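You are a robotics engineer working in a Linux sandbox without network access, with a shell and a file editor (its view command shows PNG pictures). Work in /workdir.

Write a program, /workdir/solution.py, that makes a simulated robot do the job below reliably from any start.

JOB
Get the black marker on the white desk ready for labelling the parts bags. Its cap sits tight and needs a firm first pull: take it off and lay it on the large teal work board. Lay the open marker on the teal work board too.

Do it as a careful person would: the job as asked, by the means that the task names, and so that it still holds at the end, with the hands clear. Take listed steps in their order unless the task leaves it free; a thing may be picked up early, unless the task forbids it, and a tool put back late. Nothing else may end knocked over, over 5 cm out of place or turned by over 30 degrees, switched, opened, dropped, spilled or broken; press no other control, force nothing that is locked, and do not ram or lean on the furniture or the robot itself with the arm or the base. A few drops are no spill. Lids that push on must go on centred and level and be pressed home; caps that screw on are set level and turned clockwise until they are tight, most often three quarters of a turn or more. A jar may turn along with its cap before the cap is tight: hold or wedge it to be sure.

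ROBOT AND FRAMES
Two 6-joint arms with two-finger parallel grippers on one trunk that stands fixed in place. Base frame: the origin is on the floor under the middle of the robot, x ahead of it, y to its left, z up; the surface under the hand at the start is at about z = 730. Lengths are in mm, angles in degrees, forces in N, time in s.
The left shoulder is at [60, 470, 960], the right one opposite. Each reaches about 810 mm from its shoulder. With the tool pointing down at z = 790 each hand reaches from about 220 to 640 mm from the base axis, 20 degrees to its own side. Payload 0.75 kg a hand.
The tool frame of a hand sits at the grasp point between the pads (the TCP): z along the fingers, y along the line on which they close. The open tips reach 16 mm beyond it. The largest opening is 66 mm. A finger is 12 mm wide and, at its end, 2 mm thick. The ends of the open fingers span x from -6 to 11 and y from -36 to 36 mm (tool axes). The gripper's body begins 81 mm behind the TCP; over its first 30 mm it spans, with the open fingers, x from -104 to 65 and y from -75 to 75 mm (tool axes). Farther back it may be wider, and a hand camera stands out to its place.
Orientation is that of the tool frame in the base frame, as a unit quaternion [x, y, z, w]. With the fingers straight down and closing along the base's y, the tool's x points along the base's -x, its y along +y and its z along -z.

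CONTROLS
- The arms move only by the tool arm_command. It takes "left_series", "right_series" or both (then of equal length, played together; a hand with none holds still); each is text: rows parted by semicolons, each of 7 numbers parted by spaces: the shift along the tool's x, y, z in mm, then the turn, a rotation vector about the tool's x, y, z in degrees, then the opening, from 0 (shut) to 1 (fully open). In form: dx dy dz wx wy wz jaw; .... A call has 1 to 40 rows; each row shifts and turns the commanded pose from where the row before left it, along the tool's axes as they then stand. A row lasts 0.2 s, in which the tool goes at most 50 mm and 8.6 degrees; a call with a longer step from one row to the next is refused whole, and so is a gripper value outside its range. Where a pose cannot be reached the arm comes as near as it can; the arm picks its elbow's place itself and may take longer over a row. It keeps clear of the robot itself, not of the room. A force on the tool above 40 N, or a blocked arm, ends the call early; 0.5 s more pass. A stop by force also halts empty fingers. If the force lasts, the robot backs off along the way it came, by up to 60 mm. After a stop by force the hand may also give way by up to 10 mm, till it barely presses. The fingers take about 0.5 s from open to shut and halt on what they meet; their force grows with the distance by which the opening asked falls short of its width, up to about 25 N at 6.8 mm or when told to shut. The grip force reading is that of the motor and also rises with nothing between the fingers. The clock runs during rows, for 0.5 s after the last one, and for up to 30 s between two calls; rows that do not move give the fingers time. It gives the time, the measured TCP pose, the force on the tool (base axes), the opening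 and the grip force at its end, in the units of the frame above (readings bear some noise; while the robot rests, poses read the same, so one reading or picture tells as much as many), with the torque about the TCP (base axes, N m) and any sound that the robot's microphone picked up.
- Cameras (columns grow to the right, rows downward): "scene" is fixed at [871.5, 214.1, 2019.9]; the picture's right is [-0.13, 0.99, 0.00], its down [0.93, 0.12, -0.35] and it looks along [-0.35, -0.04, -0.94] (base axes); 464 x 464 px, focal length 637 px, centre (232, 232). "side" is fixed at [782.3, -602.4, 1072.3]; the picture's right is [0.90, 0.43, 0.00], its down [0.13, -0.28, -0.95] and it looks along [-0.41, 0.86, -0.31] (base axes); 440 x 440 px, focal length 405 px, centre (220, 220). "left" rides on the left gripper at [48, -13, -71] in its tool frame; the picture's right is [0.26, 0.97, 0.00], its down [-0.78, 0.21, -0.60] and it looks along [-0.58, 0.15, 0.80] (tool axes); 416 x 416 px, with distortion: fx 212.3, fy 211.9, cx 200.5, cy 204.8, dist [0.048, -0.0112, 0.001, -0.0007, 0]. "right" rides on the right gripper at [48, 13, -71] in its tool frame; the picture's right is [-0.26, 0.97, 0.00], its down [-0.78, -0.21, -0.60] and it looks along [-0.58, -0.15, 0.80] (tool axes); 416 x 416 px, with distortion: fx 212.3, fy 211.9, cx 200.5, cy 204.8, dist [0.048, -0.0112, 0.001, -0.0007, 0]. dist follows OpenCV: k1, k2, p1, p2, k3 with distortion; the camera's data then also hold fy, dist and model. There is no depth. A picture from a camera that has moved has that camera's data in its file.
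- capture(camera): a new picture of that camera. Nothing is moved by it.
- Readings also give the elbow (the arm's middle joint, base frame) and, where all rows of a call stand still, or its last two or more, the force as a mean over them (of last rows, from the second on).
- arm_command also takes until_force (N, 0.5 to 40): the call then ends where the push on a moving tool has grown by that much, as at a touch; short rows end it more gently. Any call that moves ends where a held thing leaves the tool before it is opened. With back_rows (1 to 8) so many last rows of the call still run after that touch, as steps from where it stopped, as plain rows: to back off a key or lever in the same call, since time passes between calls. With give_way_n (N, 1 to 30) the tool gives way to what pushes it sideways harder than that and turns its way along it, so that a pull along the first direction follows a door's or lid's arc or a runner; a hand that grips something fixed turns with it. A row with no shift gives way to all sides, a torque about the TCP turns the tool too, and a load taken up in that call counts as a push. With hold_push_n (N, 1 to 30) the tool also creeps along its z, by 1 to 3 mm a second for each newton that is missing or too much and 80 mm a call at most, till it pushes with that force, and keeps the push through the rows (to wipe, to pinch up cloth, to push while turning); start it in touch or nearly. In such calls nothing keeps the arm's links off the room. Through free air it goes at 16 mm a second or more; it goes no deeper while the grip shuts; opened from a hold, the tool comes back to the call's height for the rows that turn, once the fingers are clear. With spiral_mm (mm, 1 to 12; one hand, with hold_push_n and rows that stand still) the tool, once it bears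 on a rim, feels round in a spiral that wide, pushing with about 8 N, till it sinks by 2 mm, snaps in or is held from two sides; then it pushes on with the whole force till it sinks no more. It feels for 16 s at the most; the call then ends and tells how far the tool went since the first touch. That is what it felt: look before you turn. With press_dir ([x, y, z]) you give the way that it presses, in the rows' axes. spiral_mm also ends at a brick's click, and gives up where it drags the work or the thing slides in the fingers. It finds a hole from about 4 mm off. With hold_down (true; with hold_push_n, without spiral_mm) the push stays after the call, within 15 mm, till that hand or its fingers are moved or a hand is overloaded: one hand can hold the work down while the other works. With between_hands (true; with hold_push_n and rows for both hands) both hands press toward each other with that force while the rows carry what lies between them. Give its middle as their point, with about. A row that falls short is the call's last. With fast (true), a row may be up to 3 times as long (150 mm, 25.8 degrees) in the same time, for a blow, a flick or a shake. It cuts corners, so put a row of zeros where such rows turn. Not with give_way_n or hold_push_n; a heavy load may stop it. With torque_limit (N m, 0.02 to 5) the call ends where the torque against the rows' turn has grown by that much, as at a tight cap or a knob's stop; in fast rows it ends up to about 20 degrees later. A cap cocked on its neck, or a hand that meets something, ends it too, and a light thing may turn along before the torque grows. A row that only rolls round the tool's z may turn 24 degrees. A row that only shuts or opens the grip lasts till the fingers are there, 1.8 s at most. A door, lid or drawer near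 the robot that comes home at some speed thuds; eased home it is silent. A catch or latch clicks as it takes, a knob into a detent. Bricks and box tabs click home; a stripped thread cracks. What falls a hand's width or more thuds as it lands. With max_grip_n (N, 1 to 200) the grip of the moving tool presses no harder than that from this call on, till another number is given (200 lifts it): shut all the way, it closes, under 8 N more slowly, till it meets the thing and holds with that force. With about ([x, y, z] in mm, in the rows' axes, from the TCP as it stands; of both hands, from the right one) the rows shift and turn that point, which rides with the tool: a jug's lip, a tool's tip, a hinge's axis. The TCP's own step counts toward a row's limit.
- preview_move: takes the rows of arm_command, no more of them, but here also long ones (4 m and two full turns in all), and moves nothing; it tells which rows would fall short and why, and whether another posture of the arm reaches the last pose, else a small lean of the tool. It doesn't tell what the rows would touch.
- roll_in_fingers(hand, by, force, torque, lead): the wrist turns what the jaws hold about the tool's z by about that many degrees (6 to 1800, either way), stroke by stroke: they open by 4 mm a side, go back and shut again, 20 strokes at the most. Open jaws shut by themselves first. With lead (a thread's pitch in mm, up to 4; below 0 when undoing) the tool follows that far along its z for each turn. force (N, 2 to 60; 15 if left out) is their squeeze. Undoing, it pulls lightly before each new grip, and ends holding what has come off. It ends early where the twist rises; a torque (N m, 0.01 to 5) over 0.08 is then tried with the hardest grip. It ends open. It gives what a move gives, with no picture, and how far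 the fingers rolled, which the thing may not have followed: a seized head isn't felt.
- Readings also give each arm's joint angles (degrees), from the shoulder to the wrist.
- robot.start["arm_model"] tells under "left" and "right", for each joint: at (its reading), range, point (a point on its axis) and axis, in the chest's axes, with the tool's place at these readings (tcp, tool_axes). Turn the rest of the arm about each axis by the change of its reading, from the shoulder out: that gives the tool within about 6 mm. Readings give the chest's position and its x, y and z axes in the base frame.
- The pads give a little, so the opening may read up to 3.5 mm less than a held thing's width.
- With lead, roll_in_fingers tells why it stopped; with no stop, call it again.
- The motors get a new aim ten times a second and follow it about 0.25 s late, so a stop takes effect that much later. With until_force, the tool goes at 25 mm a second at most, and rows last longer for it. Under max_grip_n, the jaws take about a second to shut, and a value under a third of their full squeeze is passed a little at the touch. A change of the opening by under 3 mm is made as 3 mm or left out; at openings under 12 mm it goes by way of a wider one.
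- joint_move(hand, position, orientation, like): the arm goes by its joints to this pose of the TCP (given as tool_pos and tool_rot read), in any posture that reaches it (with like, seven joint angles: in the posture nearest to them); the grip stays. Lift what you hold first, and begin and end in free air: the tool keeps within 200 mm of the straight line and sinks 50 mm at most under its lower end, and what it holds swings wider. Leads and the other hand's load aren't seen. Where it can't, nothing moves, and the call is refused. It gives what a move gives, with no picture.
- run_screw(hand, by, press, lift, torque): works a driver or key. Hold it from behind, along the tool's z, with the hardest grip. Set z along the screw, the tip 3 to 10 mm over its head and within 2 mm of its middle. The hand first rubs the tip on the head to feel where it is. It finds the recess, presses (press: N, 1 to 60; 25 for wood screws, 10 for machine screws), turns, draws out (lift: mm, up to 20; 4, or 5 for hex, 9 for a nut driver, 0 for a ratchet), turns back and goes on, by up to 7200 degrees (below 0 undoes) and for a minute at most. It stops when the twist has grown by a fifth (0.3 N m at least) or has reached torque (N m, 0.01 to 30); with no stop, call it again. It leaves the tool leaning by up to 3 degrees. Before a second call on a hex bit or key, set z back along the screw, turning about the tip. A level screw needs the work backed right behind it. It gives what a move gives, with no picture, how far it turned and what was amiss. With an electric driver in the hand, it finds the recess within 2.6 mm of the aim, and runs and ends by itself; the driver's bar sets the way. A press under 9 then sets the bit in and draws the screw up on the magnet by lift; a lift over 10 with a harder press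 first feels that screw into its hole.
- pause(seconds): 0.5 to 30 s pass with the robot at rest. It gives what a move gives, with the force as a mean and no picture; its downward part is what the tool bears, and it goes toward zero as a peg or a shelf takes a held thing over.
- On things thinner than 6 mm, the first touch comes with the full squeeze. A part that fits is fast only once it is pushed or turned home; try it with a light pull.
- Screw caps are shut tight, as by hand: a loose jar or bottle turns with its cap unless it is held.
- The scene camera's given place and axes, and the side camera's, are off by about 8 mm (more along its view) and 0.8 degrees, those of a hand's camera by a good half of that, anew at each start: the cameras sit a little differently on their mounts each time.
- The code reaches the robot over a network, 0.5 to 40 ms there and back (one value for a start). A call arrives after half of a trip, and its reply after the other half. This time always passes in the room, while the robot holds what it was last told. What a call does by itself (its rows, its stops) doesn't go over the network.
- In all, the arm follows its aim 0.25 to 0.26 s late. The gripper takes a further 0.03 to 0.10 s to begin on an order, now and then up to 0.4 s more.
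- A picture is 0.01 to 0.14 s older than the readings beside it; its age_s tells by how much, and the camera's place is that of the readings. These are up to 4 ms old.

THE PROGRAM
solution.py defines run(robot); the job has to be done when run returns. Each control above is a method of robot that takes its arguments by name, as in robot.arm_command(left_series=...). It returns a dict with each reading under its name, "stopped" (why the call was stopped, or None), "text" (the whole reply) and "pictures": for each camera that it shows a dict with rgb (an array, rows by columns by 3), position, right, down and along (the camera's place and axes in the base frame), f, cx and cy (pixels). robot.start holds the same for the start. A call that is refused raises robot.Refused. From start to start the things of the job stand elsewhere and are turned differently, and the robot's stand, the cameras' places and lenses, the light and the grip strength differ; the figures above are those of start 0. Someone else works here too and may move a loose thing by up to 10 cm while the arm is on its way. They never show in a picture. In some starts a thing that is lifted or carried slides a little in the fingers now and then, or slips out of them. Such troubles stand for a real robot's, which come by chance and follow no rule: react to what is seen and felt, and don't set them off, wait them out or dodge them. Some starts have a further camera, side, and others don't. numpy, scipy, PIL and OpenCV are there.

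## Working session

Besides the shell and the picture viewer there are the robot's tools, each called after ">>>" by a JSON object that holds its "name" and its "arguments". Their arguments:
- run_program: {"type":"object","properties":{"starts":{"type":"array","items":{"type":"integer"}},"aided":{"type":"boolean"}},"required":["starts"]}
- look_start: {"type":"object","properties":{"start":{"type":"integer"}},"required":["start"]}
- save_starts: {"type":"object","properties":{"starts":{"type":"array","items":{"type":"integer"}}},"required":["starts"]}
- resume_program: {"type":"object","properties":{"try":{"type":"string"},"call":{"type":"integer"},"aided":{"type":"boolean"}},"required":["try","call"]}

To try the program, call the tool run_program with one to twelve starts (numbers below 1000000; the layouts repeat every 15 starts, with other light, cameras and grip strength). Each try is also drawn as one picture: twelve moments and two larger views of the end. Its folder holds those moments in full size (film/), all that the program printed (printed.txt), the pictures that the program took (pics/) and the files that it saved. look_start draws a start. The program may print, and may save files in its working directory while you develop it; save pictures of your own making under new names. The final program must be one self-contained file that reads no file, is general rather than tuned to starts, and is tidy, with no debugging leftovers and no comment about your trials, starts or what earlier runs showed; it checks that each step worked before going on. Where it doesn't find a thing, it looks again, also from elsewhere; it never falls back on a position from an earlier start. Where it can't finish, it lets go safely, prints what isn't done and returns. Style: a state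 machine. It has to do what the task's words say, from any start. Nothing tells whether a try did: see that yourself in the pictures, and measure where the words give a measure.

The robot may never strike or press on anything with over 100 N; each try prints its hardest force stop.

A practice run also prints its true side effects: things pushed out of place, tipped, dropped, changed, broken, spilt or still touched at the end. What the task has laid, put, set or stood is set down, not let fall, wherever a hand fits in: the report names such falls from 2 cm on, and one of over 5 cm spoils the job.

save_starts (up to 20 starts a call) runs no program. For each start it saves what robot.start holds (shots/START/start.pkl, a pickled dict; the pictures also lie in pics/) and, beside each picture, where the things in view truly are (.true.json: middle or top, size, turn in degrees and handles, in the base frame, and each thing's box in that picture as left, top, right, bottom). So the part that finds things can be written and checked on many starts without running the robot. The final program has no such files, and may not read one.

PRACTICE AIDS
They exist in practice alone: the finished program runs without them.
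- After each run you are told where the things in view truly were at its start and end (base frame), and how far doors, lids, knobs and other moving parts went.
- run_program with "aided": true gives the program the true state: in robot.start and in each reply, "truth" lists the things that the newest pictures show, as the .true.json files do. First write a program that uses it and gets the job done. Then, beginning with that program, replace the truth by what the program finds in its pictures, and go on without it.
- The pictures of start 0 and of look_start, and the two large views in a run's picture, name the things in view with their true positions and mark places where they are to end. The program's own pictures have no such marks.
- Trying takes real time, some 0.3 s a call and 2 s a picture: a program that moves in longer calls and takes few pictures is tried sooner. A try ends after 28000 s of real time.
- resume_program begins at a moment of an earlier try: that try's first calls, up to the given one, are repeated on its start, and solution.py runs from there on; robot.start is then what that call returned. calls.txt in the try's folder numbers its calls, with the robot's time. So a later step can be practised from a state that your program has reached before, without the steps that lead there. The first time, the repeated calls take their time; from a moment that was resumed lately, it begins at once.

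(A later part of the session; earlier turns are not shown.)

```bash
cd /workdir && cat src/c_motion.py
```

```text
# ---------------------------------------------------------------------------------- moving

LEAN = 35.0                 # of a working hand from upright, fingers toward its heading
SEARCH_HEIGHT = 160.0       # toe heights over a surface
LOOK_HEIGHT = 110.0
AIM_HEIGHT = 26.0
CARRY_HEIGHT = 20.0
CARRY_TILT = 4.0            # more lean while carrying keeps the far end of the thing up
PARK = {"left": ((330.0, 270.0, 880.0), -90.0), "right": ((330.0, -270.0, 880.0), 90.0)}
PARK_LEAN = 15.0
NARROW_OPENING = 32.0
HOLDING_RANGE = (5.5, 16.0)
SHOULDER_PLAY = 36.0        # the most that friction swallows of a change of height
FEEL_STEP = 3.0
LOWEST_TOE = DESK_Z - 22
STILL = np.zeros(3)


def tool_axes(heading, lean):
    """The tool's axes (columns) when it leans toward a heading with its camera on top."""
    angles = np.stack(np.broadcast_arrays(heading, 180.0 - lean, 180.0), -1)
    return Rotation.from_euler("ZYZ", angles, degrees=True).as_matrix()


class Kinematics:
    """One arm's geometry; every method takes many postures at once."""
    SHOULDER, ELBOW, FOREARM, WRIST, ROLL = 1, 3, 4, 5, 6

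    def __init__(self, model, chest, chest_axes):
        to_base = np.array(chest_axes, float)
        self.home = np.array(model["at"], float)
        self.low, self.high = np.array(model["range"], float).T
        self.moving = self.high > self.low
        self.points = chest + np.array(model["point"]) @ to_base
        self.hinges = np.array(model["axis"]) @ to_base
        self.tcp = chest + np.array(model["tcp"]) @ to_base
        self.axes = Rotation.from_matrix((np.array(model["tool_axes"]) @ to_base).T).as_matrix()

    def forward(self, joints):
        """TCP, tool axes, and each joint's point and hinge."""
        turn, shift = np.tile(np.eye(3), (len(joints), 1, 1)), np.zeros((len(joints), 3))
        points, hinges = [], []
        for point, hinge, angles in zip(self.points, self.hinges, np.radians(joints - self.home).T):
            points.append(turn @ point + shift)
            hinges.append(turn @ hinge)
            turn = turn @ Rotation.from_rotvec(np.outer(angles, hinge)).as_matrix()
            shift = points[-1] - turn @ point
        return turn @ self.tcp + shift, turn @ self.axes, np.stack(points, 1), np.stack(hinges, 1)

    def solve(self, toes, axes):
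        """Joint angles for these toe poses, and which are well within the arm's ranges."""
        toes = np.atleast_2d(toes)
        axes = np.broadcast_to(axes, (len(toes), 3, 3))
        wanted = toes - axes @ TOE
        joints = np.tile(self.home, (len(toes), 1))
        for _ in range(16):
            tcp, now, points, hinges = self.forward(joints)
            twist = Rotation.from_matrix(axes @ now.transpose(0, 2, 1)).as_rotvec()
            error = np.hstack([(wanted - tcp) / 200, twist])
            rates = np.dstack([np.cross(hinges, tcp[:, None] - points) / 200, hinges])[:, self.moving]
            damped = rates @ rates.transpose(0, 2, 1) + 2e-3 * np.eye(self.moving.sum())
            step = np.linalg.solve(damped, rates @ error[..., None])[..., 0]
            joints[:, self.moving] += np.degrees(step / np.maximum(1, abs(step).max(1, keepdims=True) / 0.6))
            joints[:, self.ELBOW] = np.clip(joints[:, self.ELBOW], 10, 170)
        flipped = joints[:, self.WRIST] < 0
        joints[flipped, self.WRIST] *= -1
        joints[np.ix_(flipped, [self.FOREARM, self.ROLL])] += 180
        joints = wrap(joints)
        room = np.minimum(joints - self.low, self.high - joints)[:, self.moving].min(1)
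        return joints, (abs(error).max(1) < 0.01) & (room > 3) & (joints[:, self.WRIST] > 12)


class Rig:
    """The robot's latest readings, and moves of one or both arms."""

    def __init__(self, robot):
        self.robot = robot
        self.readings = dict(robot.start)
        self.arms = {side: Arm(self, side) for side in ("left", "right")}

    def other(self, arm):
        return self.arms["left" if arm.side == "right" else "right"]

    def capture(self, camera):
        return View(self.robot.capture(camera=camera)["pictures"][camera])

    def follow(self, paths):
        """Play paths of (TCP, axes), one per arm and equally long, as steps from the present pose."""
        series = {arm.side + "_series": arm.rows(path) for arm, path in paths.items()}
        count = len(next(iter(series.values())))
        for first in range(0, count, 40):
            reply = self.robot.arm_command(**{name: "; ".join(rows[first:first + 40]) for name, rows in series.items()})
            self.readings.update(reply)
            for arm in self.arms.values():
                arm.check_hold()
            if reply["stopped"]:
                raise Setback(reply["stopped"])

    def move(self, moves, pace=12.0):
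        """Give each arm's toe a (shift, rotation vector), at so many mm a row."""
        count = int(max(max(np.linalg.norm(shift) / pace, np.linalg.norm(turn) / 5) for shift, turn in moves.values()))
        self.follow({arm: arm.line(shift, turn, count + 1) for arm, (shift, turn) in moves.items()})

    def rise(self, heights):
        """Raise toes to these heights.

        A shoulder sticks at first, and a straight lift would drag the toe inward meanwhile; so
        the shoulder alone is swung until the toe has left the surface."""
        start = {arm: arm.toe[2] for arm in heights}
        for arm in heights:
            arm.resting = False
        for _ in range(14):
            gaps = {arm: max(z - arm.toe[2], 4.0) for arm, z in heights.items() if z - arm.toe[2] > 1.0}
            if not gaps:
                return
            self.move({arm: arm.swing(min(gap, 20.0)) if arm.toe[2] < start[arm] + 1.5 else (gap * UP, STILL)
                       for arm, gap in gaps.items()})
        raise Setback("a hand does not rise")


class Arm:
    """One arm with its gripper and hand camera."""

    def __init__(self, rig, side):
        start = rig.robot.start
        self.rig, self.side = rig, side
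        self.model = Kinematics(start["arm_model"][side], np.array(start["chest position"]), start["chest axes"])
        self.jaw = 1.0
        self.lean = LEAN
        self.holds = None           # name of the thing in the fingers
        self.resting = False        # whether the toe is on a surface
        self.camera_shift, self.camera_fit = np.zeros(3), 0.0
        self.height_error = 0.0     # read minus true height, learnt by touch
        self.views = []             # (view, toe) pairs since the last survey

    def reading(self, name):
        return np.array(self.rig.readings[f"{self.side}_{name}"], float)

    @property
    def axes(self):
        return Rotation.from_quat(self.reading("tool_rot")).as_matrix()

    @property
    def toe(self):
        return self.reading("tool_pos") + self.axes @ TOE

    @property
    def heading(self):
        return heading_of(self.axes[:, 0])

    @property
    def opening(self):
        return float(self.reading("width"))

    def look(self):
        """A picture from the hand camera, set right by the fingertips and with the fingers masked."""
        view = self.rig.capture(self.side)
        position, axes = self.reading("tool_pos"), self.axes
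        if self.camera_fit < 0.85 and self.opening > MAX_OPENING - 2:
            shift, fit = camera_offset(view, position, axes, self.opening)
            if fit > max(self.camera_fit, 0.5):
                self.camera_shift, self.camera_fit = shift, fit
        view.origin += axes @ self.camera_shift
        for side in (-1, 1):
            view.hide(position + finger_edges(side, self.opening, 75.0).reshape(-1, 3) @ axes.T)
        self.views.append((view, self.toe))
        return view

    def outline(self):
        """Sets of points that enclose the hand, the forearm and the upper arm."""
        joints = self.model.forward(self.reading("joint angles")[None])[2][0]
        shoulder, elbow, wrist = joints[[self.model.SHOULDER, self.model.ELBOW, self.model.WRIST]]
        cube = np.array([[x, y, z] for x in (-1, 1) for y in (-1, 1) for z in (-1, 1)])
        hand = np.vstack([cube * [30, 55, 20], cube * [110, 95, 60] + [-20, 0, -130]])
        return [self.reading("tool_pos") + hand @ self.axes.T,
                np.vstack([wrist + 65 * cube, elbow + 65 * cube]),
                np.vstack([elbow + 65 * cube, shoulder + 65 * cube])]

    def line(self, shift, turn, count):
        """A path that shifts the toe and turns the hand about it."""
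        parts = np.linspace(0, 1, count + 1)[:, None]
        axes = Rotation.from_rotvec(parts * turn, degrees=True).as_matrix() @ self.axes
        return list(zip(self.toe + parts * shift - axes @ TOE, axes))

    def rows(self, path):
        rows = []
        for (here, axes), (there, new_axes) in zip(path, path[1:]):
            turn = Rotation.from_matrix(axes.T @ new_axes).as_rotvec(degrees=True)
            rows.append(" ".join(f"{value:.3f}" for value in (*(axes.T @ (there - here)), *turn, self.jaw)))
        return rows

    def swing(self, height):
        """The shift and the turn of the toe when the shoulder alone raises it by a height."""
        _, _, points, hinges = self.model.forward(self.reading("joint angles")[None])
        hinge = hinges[0, self.model.SHOULDER]
        rate = np.cross(hinge, self.toe - points[0, self.model.SHOULDER])
        return rate * height / rate[2], np.degrees(hinge * height / rate[2])

    def turn_to(self, heading):
        """The rotation vector that gives the hand this heading at its lean."""
        wanted = tool_axes(heading, self.lean + (CARRY_TILT if self.holds else 0.0))
        return Rotation.from_matrix(wanted @ self.axes.T).as_rotvec(degrees=True)

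    def move(self, shift, turn=STILL, pace=12.0):
        self.rig.move({self: (np.asarray(shift), turn)}, pace)

    def check_hold(self):
        if self.holds and self.opening < HOLDING_RANGE[0]:
            lost, self.holds = self.holds, None
            raise Setback(f"the {lost} left the {self.side} hand")

    def set_opening(self, opening):
        self.jaw = opening / MAX_OPENING
        self.rig.follow({self: self.line(STILL, STILL, 2)})

    def grip(self, name):
        self.set_opening(0.0)
        if not HOLDING_RANGE[0] < self.opening < HOLDING_RANGE[1]:
            raise Setback(f"the {self.side} hand missed the {name}")
        self.holds = name

    def release(self):
        """Open in two steps, so that the thing is not flicked away."""
        self.holds = None
        for opening in (min(self.opening + 7, MAX_OPENING), NARROW_OPENING):
            self.set_opening(opening)

    def can_reach(self, toes, heading, lean):
        return bool(self.model.solve(np.array(toes), tool_axes(heading, lean))[1].all())

    def travel(self, toe, heading, lean):
        """Swing the empty hand through the air to a pose, joint by joint, never dipping on the way."""
        goal, fine = self.model.solve(np.array(toe), tool_axes(heading, lean))
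        if not fine[0]:
            raise Setback(f"the {self.side} hand cannot reach {np.round(toe)}")
        start = self.reading("joint angles")
        count = int(abs(goal[0] - start).max() / 7) + 2
        while True:
            tcp, axes = self.model.forward(np.linspace(start, goal[0], count + 1))[:2]
            turns = Rotation.from_matrix(axes[:-1].transpose(0, 2, 1) @ axes[1:]).magnitude()
            if np.degrees(turns.max()) < 8 and np.linalg.norm(np.diff(tcp, axis=0), axis=1).max() < 30:
                break
            count += 2
        tcp[:, 2] = np.maximum(tcp[:, 2], np.linspace(tcp[0, 2], tcp[-1, 2], count + 1))
        self.lean = lean
        self.rig.follow({self: list(zip(tcp, axes))})

    def back_off(self):
        """Go straight up from the work and open fully."""
        self.rig.rise({self: BOARD_Z + self.height_error + AIM_HEIGHT})
        gap = DESK_Z + LOOK_HEIGHT - self.toe[2]
        if gap > 10 or self.jaw < 1:
            self.jaw = 1.0
            self.move(UP * max(gap, 0.0), pace=25.0)

    def park(self):
        toe, heading = PARK[self.side]
        if np.linalg.norm(self.toe - toe) > 35:
            self.back_off()
            self.travel(toe, heading, PARK_LEAN)

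    def sink(self, xy, z, heading):
        """Go down to a height while steering the toe over a place."""
        for _ in range(8):
            miss, gap, turn = xy - self.toe[:2], self.toe[2] - z, self.turn_to(heading)
            if gap < 2 and np.linalg.norm(miss) < 2.5 and np.linalg.norm(turn) < 2.5:
                return
            drop = gap if gap < 30 else gap - 15
            self.move([*miss, -max(drop, 0.0)], turn if np.linalg.norm(turn) > 1.5 else STILL)

    def take_up_play(self, way):
        """Swing the shoulder up (1) or down (-1) until its friction gives and the toe follows."""
        start = self.toe[2]
        for _ in range(int(SHOULDER_PLAY / 4)):
            self.move(*self.swing(4.0 * way))
            if way * (self.toe[2] - start) > 1:
                return

    def carry(self, xy, heading):
        """Take the held thing in short, low legs to where touch_down will bring it to a place."""
        z = BOARD_Z + self.height_error + CARRY_HEIGHT
        self.rig.rise({self: z})
        outward = self.swing(CARRY_HEIGHT)[0][:2]
        self.take_up_play(-1 if (xy + outward - self.toe[:2]) @ outward > 0 else 1)
        for _ in range(40):
            way, turn = xy + outward - self.toe[:2], wrap(heading - self.heading)
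            if np.linalg.norm(way) < 4 and abs(turn) < 3:
                return
            part = 1 / max(1.0, np.linalg.norm(way) / 20, abs(turn) / 12)
            self.move([*(part * way), z - self.toe[2]], self.turn_to(self.heading + part * turn))
        raise Setback(f"the {self.side} hand does not get to its place")

    def touch_down(self, xy=None):
        """Feel down in short steps, over a place if one is given, and come to rest without pressing.

        The shoulder alone does the pressing, so that the toe is not dragged over the surface."""
        if self.resting:
            return
        self.take_up_play(-1)
        stalled = 0.0
        while stalled < 5:
            before = self.toe[2]
            if before < LOWEST_TOE:
                raise Setback(f"the {self.side} hand felt no surface")
            if xy is None or stalled:
                self.move(*self.swing(-FEEL_STEP))
            else:
                self.move([*np.clip(0.6 * (xy - self.toe[:2]), -2, 2), -FEEL_STEP])
            lag = FEEL_STEP - (before - self.toe[2])
            stalled = stalled + lag if lag > 0.4 * FEEL_STEP else 0.0
        self.resting, rest = True, self.toe[2]
        self.move(*self.swing(stalled + 4))
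        for _ in range(5):
            if self.reading("contact_force")[2] > -1 and self.toe[2] < rest + 0.7:
                self.move(*self.swing(4.0))
```

```bash
cd /workdir && cat src/d_plan.py
```

```text
# ---------------------------------------------------------------------------------- planning

TAIL_GRIP = 26.0            # how far from an end the fingers take hold
FRONT_GRIP = 46.0
CAP_GRIP = 15.0
PULL_STROKE = 30.0          # of each hand
BRACKET_BEHIND = 150.0      # how far behind the toe the hand's low bracket hangs
BRACKET_ROOM = 45.0         # what it should keep from the bags
MAP = Grid((560, 30), 400, 560, 2.0)


@dataclass
class Thing:
    """The marker or the cap as seen; a marker's first end is its tail."""
    shape: Shape
    rod: Rod
    board_share: float      # how much of the ground round it is bare board

    @property
    def level(self):
        return BOARD_Z if self.board_share > 0.5 else DESK_Z

    @property
    def on_board(self):
        return self.board_share > 0.85


def board_share(view, rod, z):
    grid = Grid(rod.centre, rod.length / 2 + 14, 14, 1.0, rod.heading)
    colour, seen = view.sample(grid.xy, z)
    gap = rod.distance(grid.xy)
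    ring = seen & (gap > 9) & (gap < 13)
    return float(np.mean(tealness(cv2.blur(colour, (3, 3)))[ring] > 0.17)) if ring.any() else 0.0


def misfit(thing):
    rod, shape = thing.rod, thing.shape
    flare = (rod.end_widths[1] + 0.1) / (rod.end_widths[0] + 0.1)
    return (abs(rod.length - shape.length) / (6 + 0.12 * shape.length) + abs(np.log(flare / shape.flare))
            + 1 - rod.quality)


def find_thing(view, shapes, centre, radius, height_error=0.0):
    """The rod near a place that best fits one of these shapes, or None."""
    desk, board = np.array([DESK_Z, BOARD_Z]) + height_error + AXIS_HEIGHT
    things = []
    for rod in find_rods(view, desk, centre, radius):
        share = board_share(view, rod, desk)
        if share > 0.5:
            rod = trace_rod(view, board, view.shifted(rod.centre, desk, board), rod.heading)
        if rod and all(rod.free):
            things += [Thing(shape, way, share) for shape in shapes for way in (rod, rod.flipped())]
    return min((thing for thing in things if misfit(thing) < 1.1), key=misfit, default=None)


def room_in(area):
    """Distance from each place of the map to the border of an area."""
    return cv2.distanceTransform(area.astype(np.uint8), cv2.DIST_L2, 5) * MAP.step


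def largest_part(area):
    labels = cv2.connectedComponents(area.astype(np.uint8))[1]
    return area & (labels == np.bincount(labels[area], minlength=1).argmax())


class Ground:
    """A map from the scene camera: the bare board, the bags that stand on it, and the bare desk."""

    def __init__(self, view):
        self.grid = MAP
        colour, seen = view.sample(MAP.xy, BOARD_Z)
        colour = cv2.GaussianBlur(colour, (0, 0), 1.0)
        red, green, blue = np.moveaxis(colour, -1, 0)
        teal = morph(seen & (tealness(colour) > 0.19) & (green - red > 0.4 * (blue - red)), cv2.MORPH_OPEN, 3)
        self.teal = teal & largest_part(morph(teal, cv2.MORPH_DILATE, 51))
        self.board = largest_part(morph(self.teal, cv2.MORPH_OPEN, 21))
        if self.board.sum() * MAP.step ** 2 < 150 * 150:
            raise Setback("the work board is not in sight")
        outline = cv2.boxPoints(cv2.minAreaRect(cv2.findNonZero(self.teal.astype(np.uint8))))
        whole = cv2.fillConvexPoly(np.zeros(teal.shape, np.uint8), np.rint(outline).astype(np.int32), 1) > 0
        bags = morph(whole & ~self.board, cv2.MORPH_OPEN, 19)
        self.bag_distance = room_in(~bags) - room_in(bags)
        self.desk = morph(seen & (colour.min(2) > 0.62) & (abs(tealness(colour)) < 0.1), cv2.MORPH_CLOSE, 3) & ~whole

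    def bracket_risk(self, toes, headings):
        """By how much a hand's low bracket would come too near the bags."""
        brackets = toes - BRACKET_BEHIND * np.moveaxis(unit(headings), 0, -1)
        return np.maximum(BRACKET_ROOM - self.grid.read(self.bag_distance, brackets), 0.0)

    def align(self, arm):
        """Shift the map to where this arm's readings have the board; returns how far it moved."""
        evidence = np.zeros(self.board.shape, np.float32)
        for eye, trust in ((arm, 1.0), (arm.rig.other(arm), 0.25)):
            for view, toe in eye.views:
                colour, seen = view.sample(MAP.xy, BOARD_Z + eye.height_error)
                vote = 2 * ramp(tealness(colour), 0.08, 0.24) - 1
                gap = np.linalg.norm(MAP.xy - toe[:2], axis=-1)
                lit = seen & (colour.max(2) > 0.3) & (gap < 220)
                evidence += trust * lit * vote / (1 + (gap / 90) ** 2) / (1 + ((toe[2] - DESK_Z) / 70) ** 2)
        span = 35
        expected = np.pad(cv2.blur(2 * self.teal.astype(np.float32) - 1, (3, 3)), span, constant_values=-1)
        shifts = -Grid((0, 0), span * MAP.step, span * MAP.step, MAP.step).xy
        match = cv2.matchTemplate(expected, evidence, cv2.TM_CCORR) - 0.3 * np.linalg.norm(shifts, axis=-1)
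        before, self.grid = self.grid, MAP.moved(shifts[np.unravel_index(match.argmax(), match.shape)])
        return np.linalg.norm(self.grid.centre - before.centre)


@dataclass
class Hold:
    """A way to take a thing: by this arm, from one end, the hand heading toward the other."""
    arm: Arm
    shape: Shape            # of what the hand is to carry
    level: float
    rod: Rod                # runs along the hand's heading
    inset: float            # of the toe from the rod's first end
    lean: float = LEAN

    @property
    def toe(self):
        return self.rod.ends[0] + self.inset * unit(self.rod.heading)

    @property
    def extent(self):
        """Where the thing begins and ends, from the toe along the heading."""
        return -self.inset, self.shape.length - self.inset

    def rod_at(self, toe, heading):
        return replace(self.rod, ends=toe + np.outer(self.extent, unit(heading)))

    def follow_hand(self):
        self.rod = self.rod_at(self.arm.toe[:2], self.arm.heading)

    def reachable(self, stroke=0.0):
        """Whether the arm can look, go down, and draw back by a stroke."""
        back = self.toe - stroke * unit(self.rod.heading)
        toes = [[*self.toe, self.level], [*self.toe, DESK_Z + LOOK_HEIGHT], [*back, self.level + CARRY_HEIGHT]]
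        return self.arm.can_reach(toes, self.rod.heading, self.lean)


@dataclass
class Spot:
    """Where to set a held thing down."""
    toe: np.ndarray
    heading: float
    merit: float


def uncapping_holds(rig, ground, marker):
    """Holds on the barrel and on the cap if both hands can work on the marker where it lies."""
    rod = marker.rod
    if abs(abs(rod.heading) - 90) > 28:
        return None
    barrel_arm = rig.arms["right" if rod.heading > 0 else "left"]
    holds = (Hold(barrel_arm, OPEN_MARKER, marker.level, rod, TAIL_GRIP),
             Hold(rig.other(barrel_arm), CAP, marker.level, rod.flipped(), CAP_GRIP))
    for hold in holds:
        drawn_back = hold.toe - PULL_STROKE * unit(hold.rod.heading)
        if not hold.reachable(PULL_STROKE) or ground.bracket_risk(drawn_back, hold.rod.heading) > 10:
            return None
    return holds


def best_spot(ground, area, hold, headings):
    """The spot in an area with ample room round the thing to which the arm can carry it, or None."""
    room = room_in(area)
    places = ground.grid.xy[::3, ::3][room[::3, ::3] > 16]
    toes, turns = np.repeat(places, len(headings), 0), np.tile(headings, len(places))
    ways = unit(turns).T
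    clearance = np.min([ground.grid.read(room, toes + along * ways) for along in np.linspace(*hold.extent, 7)], 0)
    model = hold.arm.model
    wrists = toes - 200 * np.sin(np.radians(hold.lean)) * ways
    fit = (clearance > 12) & (np.linalg.norm(wrists - model.points[model.SHOULDER, :2], axis=1) < 590)
    toes, turning, clearance = toes[fit], wrap(turns[fit] - hold.rod.heading), clearance[fit]

    parts = np.linspace(0, 1, 6)[:, None]
    path, path_headings = hold.toe + parts[..., None] * (toes - hold.toe), hold.rod.heading + parts * turning
    merit = (np.minimum(clearance, 32) - 0.03 * np.linalg.norm(toes - hold.toe, axis=1) - 0.04 * abs(turning)
             - 0.4 * ground.bracket_risk(path, path_headings).max(0))
    order = np.argsort(-merit)[:8000]
    for first in range(0, len(order), 400):
        batch = order[first:first + 400]
        level = np.full((len(parts), len(batch)), BOARD_Z)
        axes = tool_axes(path_headings[:, batch].ravel(), hold.lean + CARRY_TILT)
        joints, fine = model.solve(np.dstack([path[:, batch], level]).reshape(-1, 3), axes)
        smooth = abs(np.diff(joints.reshape(*level.shape, -1), axis=0)).max((0, 2)) < 60
        good = batch[fine.reshape(level.shape)[1:].all(0) & smooth]
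        if len(good):
            return Spot(toes[good[0]], float(path_headings[-1, good[0]]), float(merit[good[0]]))
    return None


def board_spot(ground, hold):
    return best_spot(ground, ground.board, hold, hold.rod.heading + np.arange(-100, 101, 5.0))


def desk_spot(ground, hold):
    """A spot on the desk between the arms, the thing lying across the robot's front."""
    x, y = np.moveaxis(ground.grid.xy, -1, 0)
    between_arms = (x > 290) & (x < 470) & (abs(y) < 130)
    return best_spot(ground, between_arms & ground.desk, hold, np.array([-90.0, 90.0]))


def carrying_hold(rig, ground, thing):
    """The best one-handed hold for moving a thing, and the function that finds its next spot."""
    insets = (CAP_GRIP, CAP_GRIP) if thing.shape is CAP else (TAIL_GRIP, FRONT_GRIP)
    holds = [Hold(arm, thing.shape, thing.level, rod, inset, lean) for arm in rig.arms.values()
             for lean in (LEAN, 20.0) for rod, inset in zip((thing.rod, thing.rod.flipped()), insets)]
    holds = [hold for hold in holds if hold.reachable()]
    for find_spot in (desk_spot,) if thing.shape is CAPPED_MARKER else (board_spot, desk_spot):
        rated = [(spot.merit + 0.2 * hold.lean, hold) for hold in holds if (spot := find_spot(ground, hold))]
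        if rated:
            return max(rated, key=lambda pair: pair[0])[1], find_spot
    raise Setback(f"no hand can move the {thing.shape.name} from where it lies")
```

```bash
cd /workdir && cat src/e_job.py; cat dev/hooks.py; cat dev/s_tight.py
```

```text
# ---------------------------------------------------------------------------------- the job

WORK_CENTRE = np.array([480.0, 30.0])
SEARCH_RADIUS = {"marker": 330.0, "cap": 180.0}
SEARCH_STEPS = np.array([(0, 0), (-90, 0), (90, 0), (0, -140), (0, 140), (-130, -110), (-130, 110)])
MAX_SURVEYS = 12


class State(Enum):
    SURVEY = auto()         # find the things and decide what is still to do
    INSPECT = auto()        # look at the next thing with a hand camera and choose how to take it
    GRIP_BARREL = auto()
    GRIP_CAP = auto()
    PULL = auto()
    LAY_CAP = auto()
    LAY_MARKER = auto()
    MOVE_THING = auto()     # one hand brings a thing to the board, or to where both hands reach it
    RECOVER = auto()        # set down what is held and draw back
    DONE = auto()
    FAILED = auto()


class Job:
    """The state machine. Each state is a method of its name that returns the next state."""

    def __init__(self, robot):
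        self.rig = Rig(robot)
        self.faults = (Setback, robot.Refused)
        self.ground = None
        self.thing = None           # what is to be handled next
        self.holds = ()             # how
        self.find_spot = None       # and where it goes
        self.marker_shapes = (CAPPED_MARKER,)       # what the marker may look like by now
        self.last_place = {"marker": WORK_CENTRE}
        self.laid = set()
        self.surveys = 0

    def run(self):
        state = State.SURVEY
        while state not in (State.DONE, State.FAILED):
            print(state.name)
            try:
                state = getattr(self, state.name.lower())()
            except self.faults as setback:
                print("Setback:", setback)
                state = State.RECOVER
        if state is State.DONE:
            print("Done: the cap and the open marker lie on the work board.")
        else:
            steps = {"taking the cap off": self.marker_shapes == (OPEN_MARKER,),
                     "laying the cap on the board": "cap" in self.laid,
                     "laying the open marker on the board": "marker" in self.laid,
                     "the last check": False}
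            print("Not done:", "; ".join(step for step, done in steps.items() if not done))

    # ---- states

    def survey(self):
        self.surveys += 1
        for arm in self.rig.arms.values():
            arm.park()
            arm.views.clear()
        view = self.rig.capture("scene")
        for arm in self.rig.arms.values():
            for part in arm.outline():
                view.hide(part)
        self.ground = Ground(view)
        self.thing = marker = self.locate(view, self.marker_shapes)
        if marker.shape is OPEN_MARKER:
            cap = self.locate(view, (CAP,))
            self.marker_shapes = (OPEN_MARKER,)
            self.laid = {thing.shape.name for thing in (cap, marker) if thing.on_board}
            if cap.on_board and marker.on_board:
                return State.DONE
            self.thing = marker if cap.on_board else cap
        self.ground.desk |= (self.thing.rod.distance(MAP.xy) < 22) & (room_in(~self.ground.teal) > 6)
        return State.INSPECT if self.surveys < MAX_SURVEYS else State.FAILED

    def inspect(self):
        for _ in range(4):
            state = self.choose_holds()
            hold, expected = self.holds[0], self.thing.rod
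            arm = hold.arm
            self.rig.other(arm).park()
            arm.travel([*hold.toe, DESK_Z + LOOK_HEIGHT], hold.rod.heading, hold.lean)
            seen = find_thing(arm.look(), (self.thing.shape,), expected.centre, 130.0, arm.height_error)
            if not seen:
                raise Setback(f"the {self.thing.shape.name} is not where it was")
            if seen.shape is CAP:
                seen.rod = seen.rod.facing(expected.heading)
            self.thing = seen
            self.ground.align(arm)
            if np.linalg.norm(seen.rod.centre - expected.centre) < 55 and abs(wrap(seen.rod.heading - expected.heading)) < 12:
                for hold in self.holds:
                    hold.rod, hold.level = seen.rod.facing(hold.rod.heading), seen.level
                return state
        raise Setback(f"the {self.thing.shape.name} keeps moving")

    def grip_barrel(self):
        self.take(self.holds[0])
        return State.GRIP_CAP

    def grip_cap(self):
        barrel, cap = self.holds
        cap.rod = replace(barrel, shape=CAPPED_MARKER).rod_at(barrel.arm.toe[:2], barrel.arm.heading).flipped()
        cap.arm.travel([*cap.toe, DESK_Z + LOOK_HEIGHT], cap.rod.heading, cap.lean)
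        self.aim(cap, cap.level + cap.arm.height_error, 30.0)
        self.take(cap)
        return State.PULL

    def pull(self):
        barrel, cap = (hold.arm for hold in self.holds)
        self.marker_shapes = (CAPPED_MARKER, OPEN_MARKER)
        rest = {arm: arm.toe[2] for arm in (barrel, cap)}
        span = np.linalg.norm(cap.toe - barrel.toe)
        for height in (2.0, 10.0):
            self.rig.rise({arm: z + height for arm, z in rest.items()})
        way = np.append(unit(barrel.heading), 0.0)
        for _ in range(24):
            self.rig.move({barrel: (-4 * way, STILL), cap: (4 * way, STILL)}, pace=4.5)
            if np.linalg.norm(cap.toe - barrel.toe) > span + 2 * PULL_STROKE:
                self.marker_shapes = (OPEN_MARKER,)
                return State.LAY_CAP
        raise Setback("the cap does not come off")

    def lay_cap(self):
        barrel, cap = self.holds
        self.ground = ground = Ground(self.rig.capture("scene"))
        ground.align(barrel.arm)
        barrel.follow_hand()
        kept = board_spot(ground, barrel)
        if kept:
            ground.board &= barrel.rod_at(kept.toe, kept.heading).distance(ground.grid.xy) > 14
        self.lay(cap, board_spot)
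        cap.arm.park()
        return State.LAY_MARKER

    def lay_marker(self):
        self.ground = Ground(self.rig.capture("scene"))
        self.lay(self.holds[0], board_spot)
        return State.SURVEY

    def move_thing(self):
        self.take(self.holds[0])
        self.lay(self.holds[0], self.find_spot)
        return State.SURVEY

    def recover(self):
        for arm in self.rig.arms.values():
            try:
                if arm.holds:
                    self.last_place[arm.holds] = arm.toe[:2]
                    arm.touch_down()
                if arm.jaw == 0:
                    arm.release()
                arm.back_off()
            except self.faults as setback:
                print("Setback:", setback)
        return State.SURVEY if self.surveys < MAX_SURVEYS else State.FAILED

    # ---- steps

    def locate(self, view, shapes):
        """Find a thing in the scene picture or, failing that, from above with the hand cameras."""
        name = shapes[0].name
        centre, radius = self.last_place[name], SEARCH_RADIUS[name]
        thing = find_thing(view, shapes, centre, radius)
        for arm in self.rig.arms.values():
            heading = PARK[arm.side][1]
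            for place in centre + SEARCH_STEPS:
                toe = [*place, DESK_Z + SEARCH_HEIGHT]
                if not thing and arm.can_reach([toe], heading, LEAN):
                    arm.travel(toe, heading, LEAN)
                    thing = find_thing(arm.look(), shapes, place, 150.0, arm.height_error)
            arm.park()
        if not thing:
            raise Setback(f"the {name} is not to be seen")
        self.last_place[name] = thing.rod.centre
        return thing

    def choose_holds(self):
        """Decide how to take the next thing; returns the state that does it."""
        self.holds = self.thing.shape is CAPPED_MARKER and uncapping_holds(self.rig, self.ground, self.thing)
        if self.holds:
            return State.GRIP_BARREL
        hold, self.find_spot = carrying_hold(self.rig, self.ground, self.thing)
        self.holds = (hold,)
        return State.MOVE_THING

    def aim(self, hold, level, tolerance):
        """Look again at the end of the rod that the hand is about to take."""
        expected = hold.rod
        rods = [rod.facing(expected.heading) for rod in find_rods(hold.arm.look(), level + AXIS_HEIGHT, hold.toe, tolerance + 12)]
        rods = [rod for rod in rods if rod.free[0] and rod.length > 0.4 * hold.shape.length
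                and abs(wrap(rod.heading - expected.heading)) < 25]
        misses = [np.linalg.norm(rod.ends[0] - expected.ends[0]) for rod in rods]
        if not rods or min(misses) > tolerance:
            raise Setback(f"the {hold.shape.name} is not where it was")
        hold.rod = rods[np.argmin(misses)]

    def take(self, hold):
        """Steer the fingers round a rod by sight, feel down to the surface, and grip."""
        arm = hold.arm
        level = hold.level + arm.height_error
        arm.sink(hold.toe, level + AIM_HEIGHT + 14, hold.rod.heading)
        self.aim(hold, level, 22.0)
        arm.jaw = NARROW_OPENING / MAX_OPENING
        for _ in range(3):
            arm.sink(hold.toe, level + AIM_HEIGHT, hold.rod.heading)
            arm.touch_down(hold.toe)
            self.aim(hold, arm.toe[2], 18.0)
            along, across = np.array([unit(hold.rod.heading), unit(hold.rod.heading + 90)]) @ (hold.toe - arm.toe[:2])
            if abs(along) < 5 and abs(across) < 4:
                hold.inset -= along
                self.last_place[hold.shape.name] = hold.toe
                arm.grip(hold.shape.name)
                arm.height_error = float(np.clip(arm.toe[2] - hold.level, -12, 12))
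                return
            self.rig.rise({arm: arm.toe[2] + AIM_HEIGHT})
        raise Setback(f"the {arm.side} hand does not settle round the {hold.shape.name}")

    def lay(self, hold, find_spot):
        """Carry the held thing to a free spot, set it down there, and see how it lies."""
        arm, name = hold.arm, hold.shape.name
        to_board = find_spot is board_spot
        self.ground.align(arm)
        for _ in range(3):
            hold.follow_hand()
            spot = find_spot(self.ground, hold)
            if not spot:
                raise Setback(f"no room within reach for the {name}")
            try:
                arm.carry(spot.toe, spot.heading)
            finally:
                self.last_place[name] = arm.toe[:2]
            arm.look()
            if self.ground.align(arm) < 9:
                break
        arm.touch_down()
        hold.follow_hand()
        arm.release()
        arm.back_off()
        thing = find_thing(arm.look(), (hold.shape,), hold.rod.centre, 70.0, arm.height_error)
        if not thing or thing.on_board != to_board:
            raise Setback(f"the {name} is not seen where it was laid")
        self.last_place[name] = thing.rod.centre
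        if to_board:
            self.laid.add(name)


def run(robot):
    Job(robot).run()


# ================= development hooks
import pickle, traceback, time as _time
np.set_printoptions(precision=1, suppress=True, linewidth=220)
_LOG = []
_F = open('trace.txt', 'w')
_print = print
def print(*a):
    _print(*a); _print(*a, file=_F)
def dbg(*a): _print('   ', *a, file=_F)
def _show(r): return f"[c={r.centre} h={r.heading:.1f} L={r.length:.1f} w={r.width:.1f} ew={np.array(r.end_widths)} free={r.free} q={r.quality:.2f}]"
class _Proxy:
    def __init__(s, r): s.r = r; s.start = r.start; s.Refused = r.Refused; s.n = 0; _LOG.append(('start', {}, r.start))
    def capture(s, **k):
        r = s.r.capture(**k); s.n += 1; _LOG.append(('capture', k, r)); dbg('#', s.n, 'capture', k['camera'], 'log', len(_LOG) - 1); return r
    def arm_command(s, **k):
        r = s.r.arm_command(**k); s.n += 1; _LOG.append(('arm', k, r))
        for h in ('left', 'right'):
            if h + '_series' in k:
                R = Rotation.from_quat(r[h + '_tool_rot']).as_matrix()
                rows = np.array([[float(x) for x in row.split()] for row in k[h + '_series'].split(';')])
                dbg(f"#{s.n} {h[0]} t={r['t']:.1f} d={R @ rows[:, :3].sum(0)} toe={np.array(r[h + '_tool_pos']) + R @ TOE} h={heading_of(R[:, 0]):.1f} ln={np.degrees(np.arcsin(R[2, 0])):.1f} rl={np.degrees(np.arcsin(R[2, 1])):.1f} F={np.array(r[h + '_contact_force'])} w={r[h + '_width']} g={r[h + '_grip_force']}", r['stopped'] or '', *[l for l in r['text'].split('\n') if ':' not in l or 'sound' in l or 'hear' in l])
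        return r
    def __getattr__(s, n): return getattr(s.r, n)
def _wrap(owner, name, fmt):
    f = owner[name] if isinstance(owner, dict) else getattr(owner, name)
    def g(*a, **k):
        t = _time.process_time(); r = f(*a, **k); dbg('>', name, fmt(a, r), f'({_time.process_time() - t:.1f}s)'); return r
    if isinstance(owner, dict): owner[name] = g
    else: setattr(owner, name, g)
_wrap(globals(), 'find_thing', lambda a, r: r and f'{r.shape} {_show(r.rod)} share={r.board_share:.2f} misfit={misfit(r):.2f}')
_wrap(globals(), 'camera_offset', lambda a, r: r)
_wrap(globals(), 'best_spot', lambda a, r: (a[2].arm.side, a[2].lean, r))
_wrap(Ground, 'align', lambda a, r: (a[1].side, a[0].grid.centre - MAP.centre))
_wrap(Job, 'aim', lambda a, r: f'{_show(a[1].rod)} want={a[1].toe} miss={a[1].toe - a[1].arm.toe[:2]}')
_run = run
def run(robot):
    p = _Proxy(robot)
    try:
        if 'scenario' in globals(): scenario(p)
        else: _run(p)
    except Exception:
        print(traceback.format_exc())
    _F.close()
    pickle.dump(_LOG, open('log.pkl', 'wb'))
def scenario(robot):
    global CAP_GRIP
    CAP_GRIP = 55.0
    job = Job(robot)
    job.survey(); job.inspect(); job.grip_barrel(); job.grip_cap()
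    barrel, cap = (h.arm for h in job.holds)
    rest = {arm: arm.toe[2] for arm in (barrel, cap)}
    for height in (2.0, 10.0):
        job.rig.rise({arm: z + height for arm, z in rest.items()})
    way = np.append(unit(barrel.heading), 0.0)
    for i in range(22):
        try:
            job.rig.move({a: (4 * s * way + UP * np.clip(rest[a] + 10 - a.toe[2], -4, 0), STILL) for a, s in ((barrel, -1), (cap, 1))})
        except Setback as e:
            print('stop', e)
            if not (barrel.holds and cap.holds): break
    job.recover()
```

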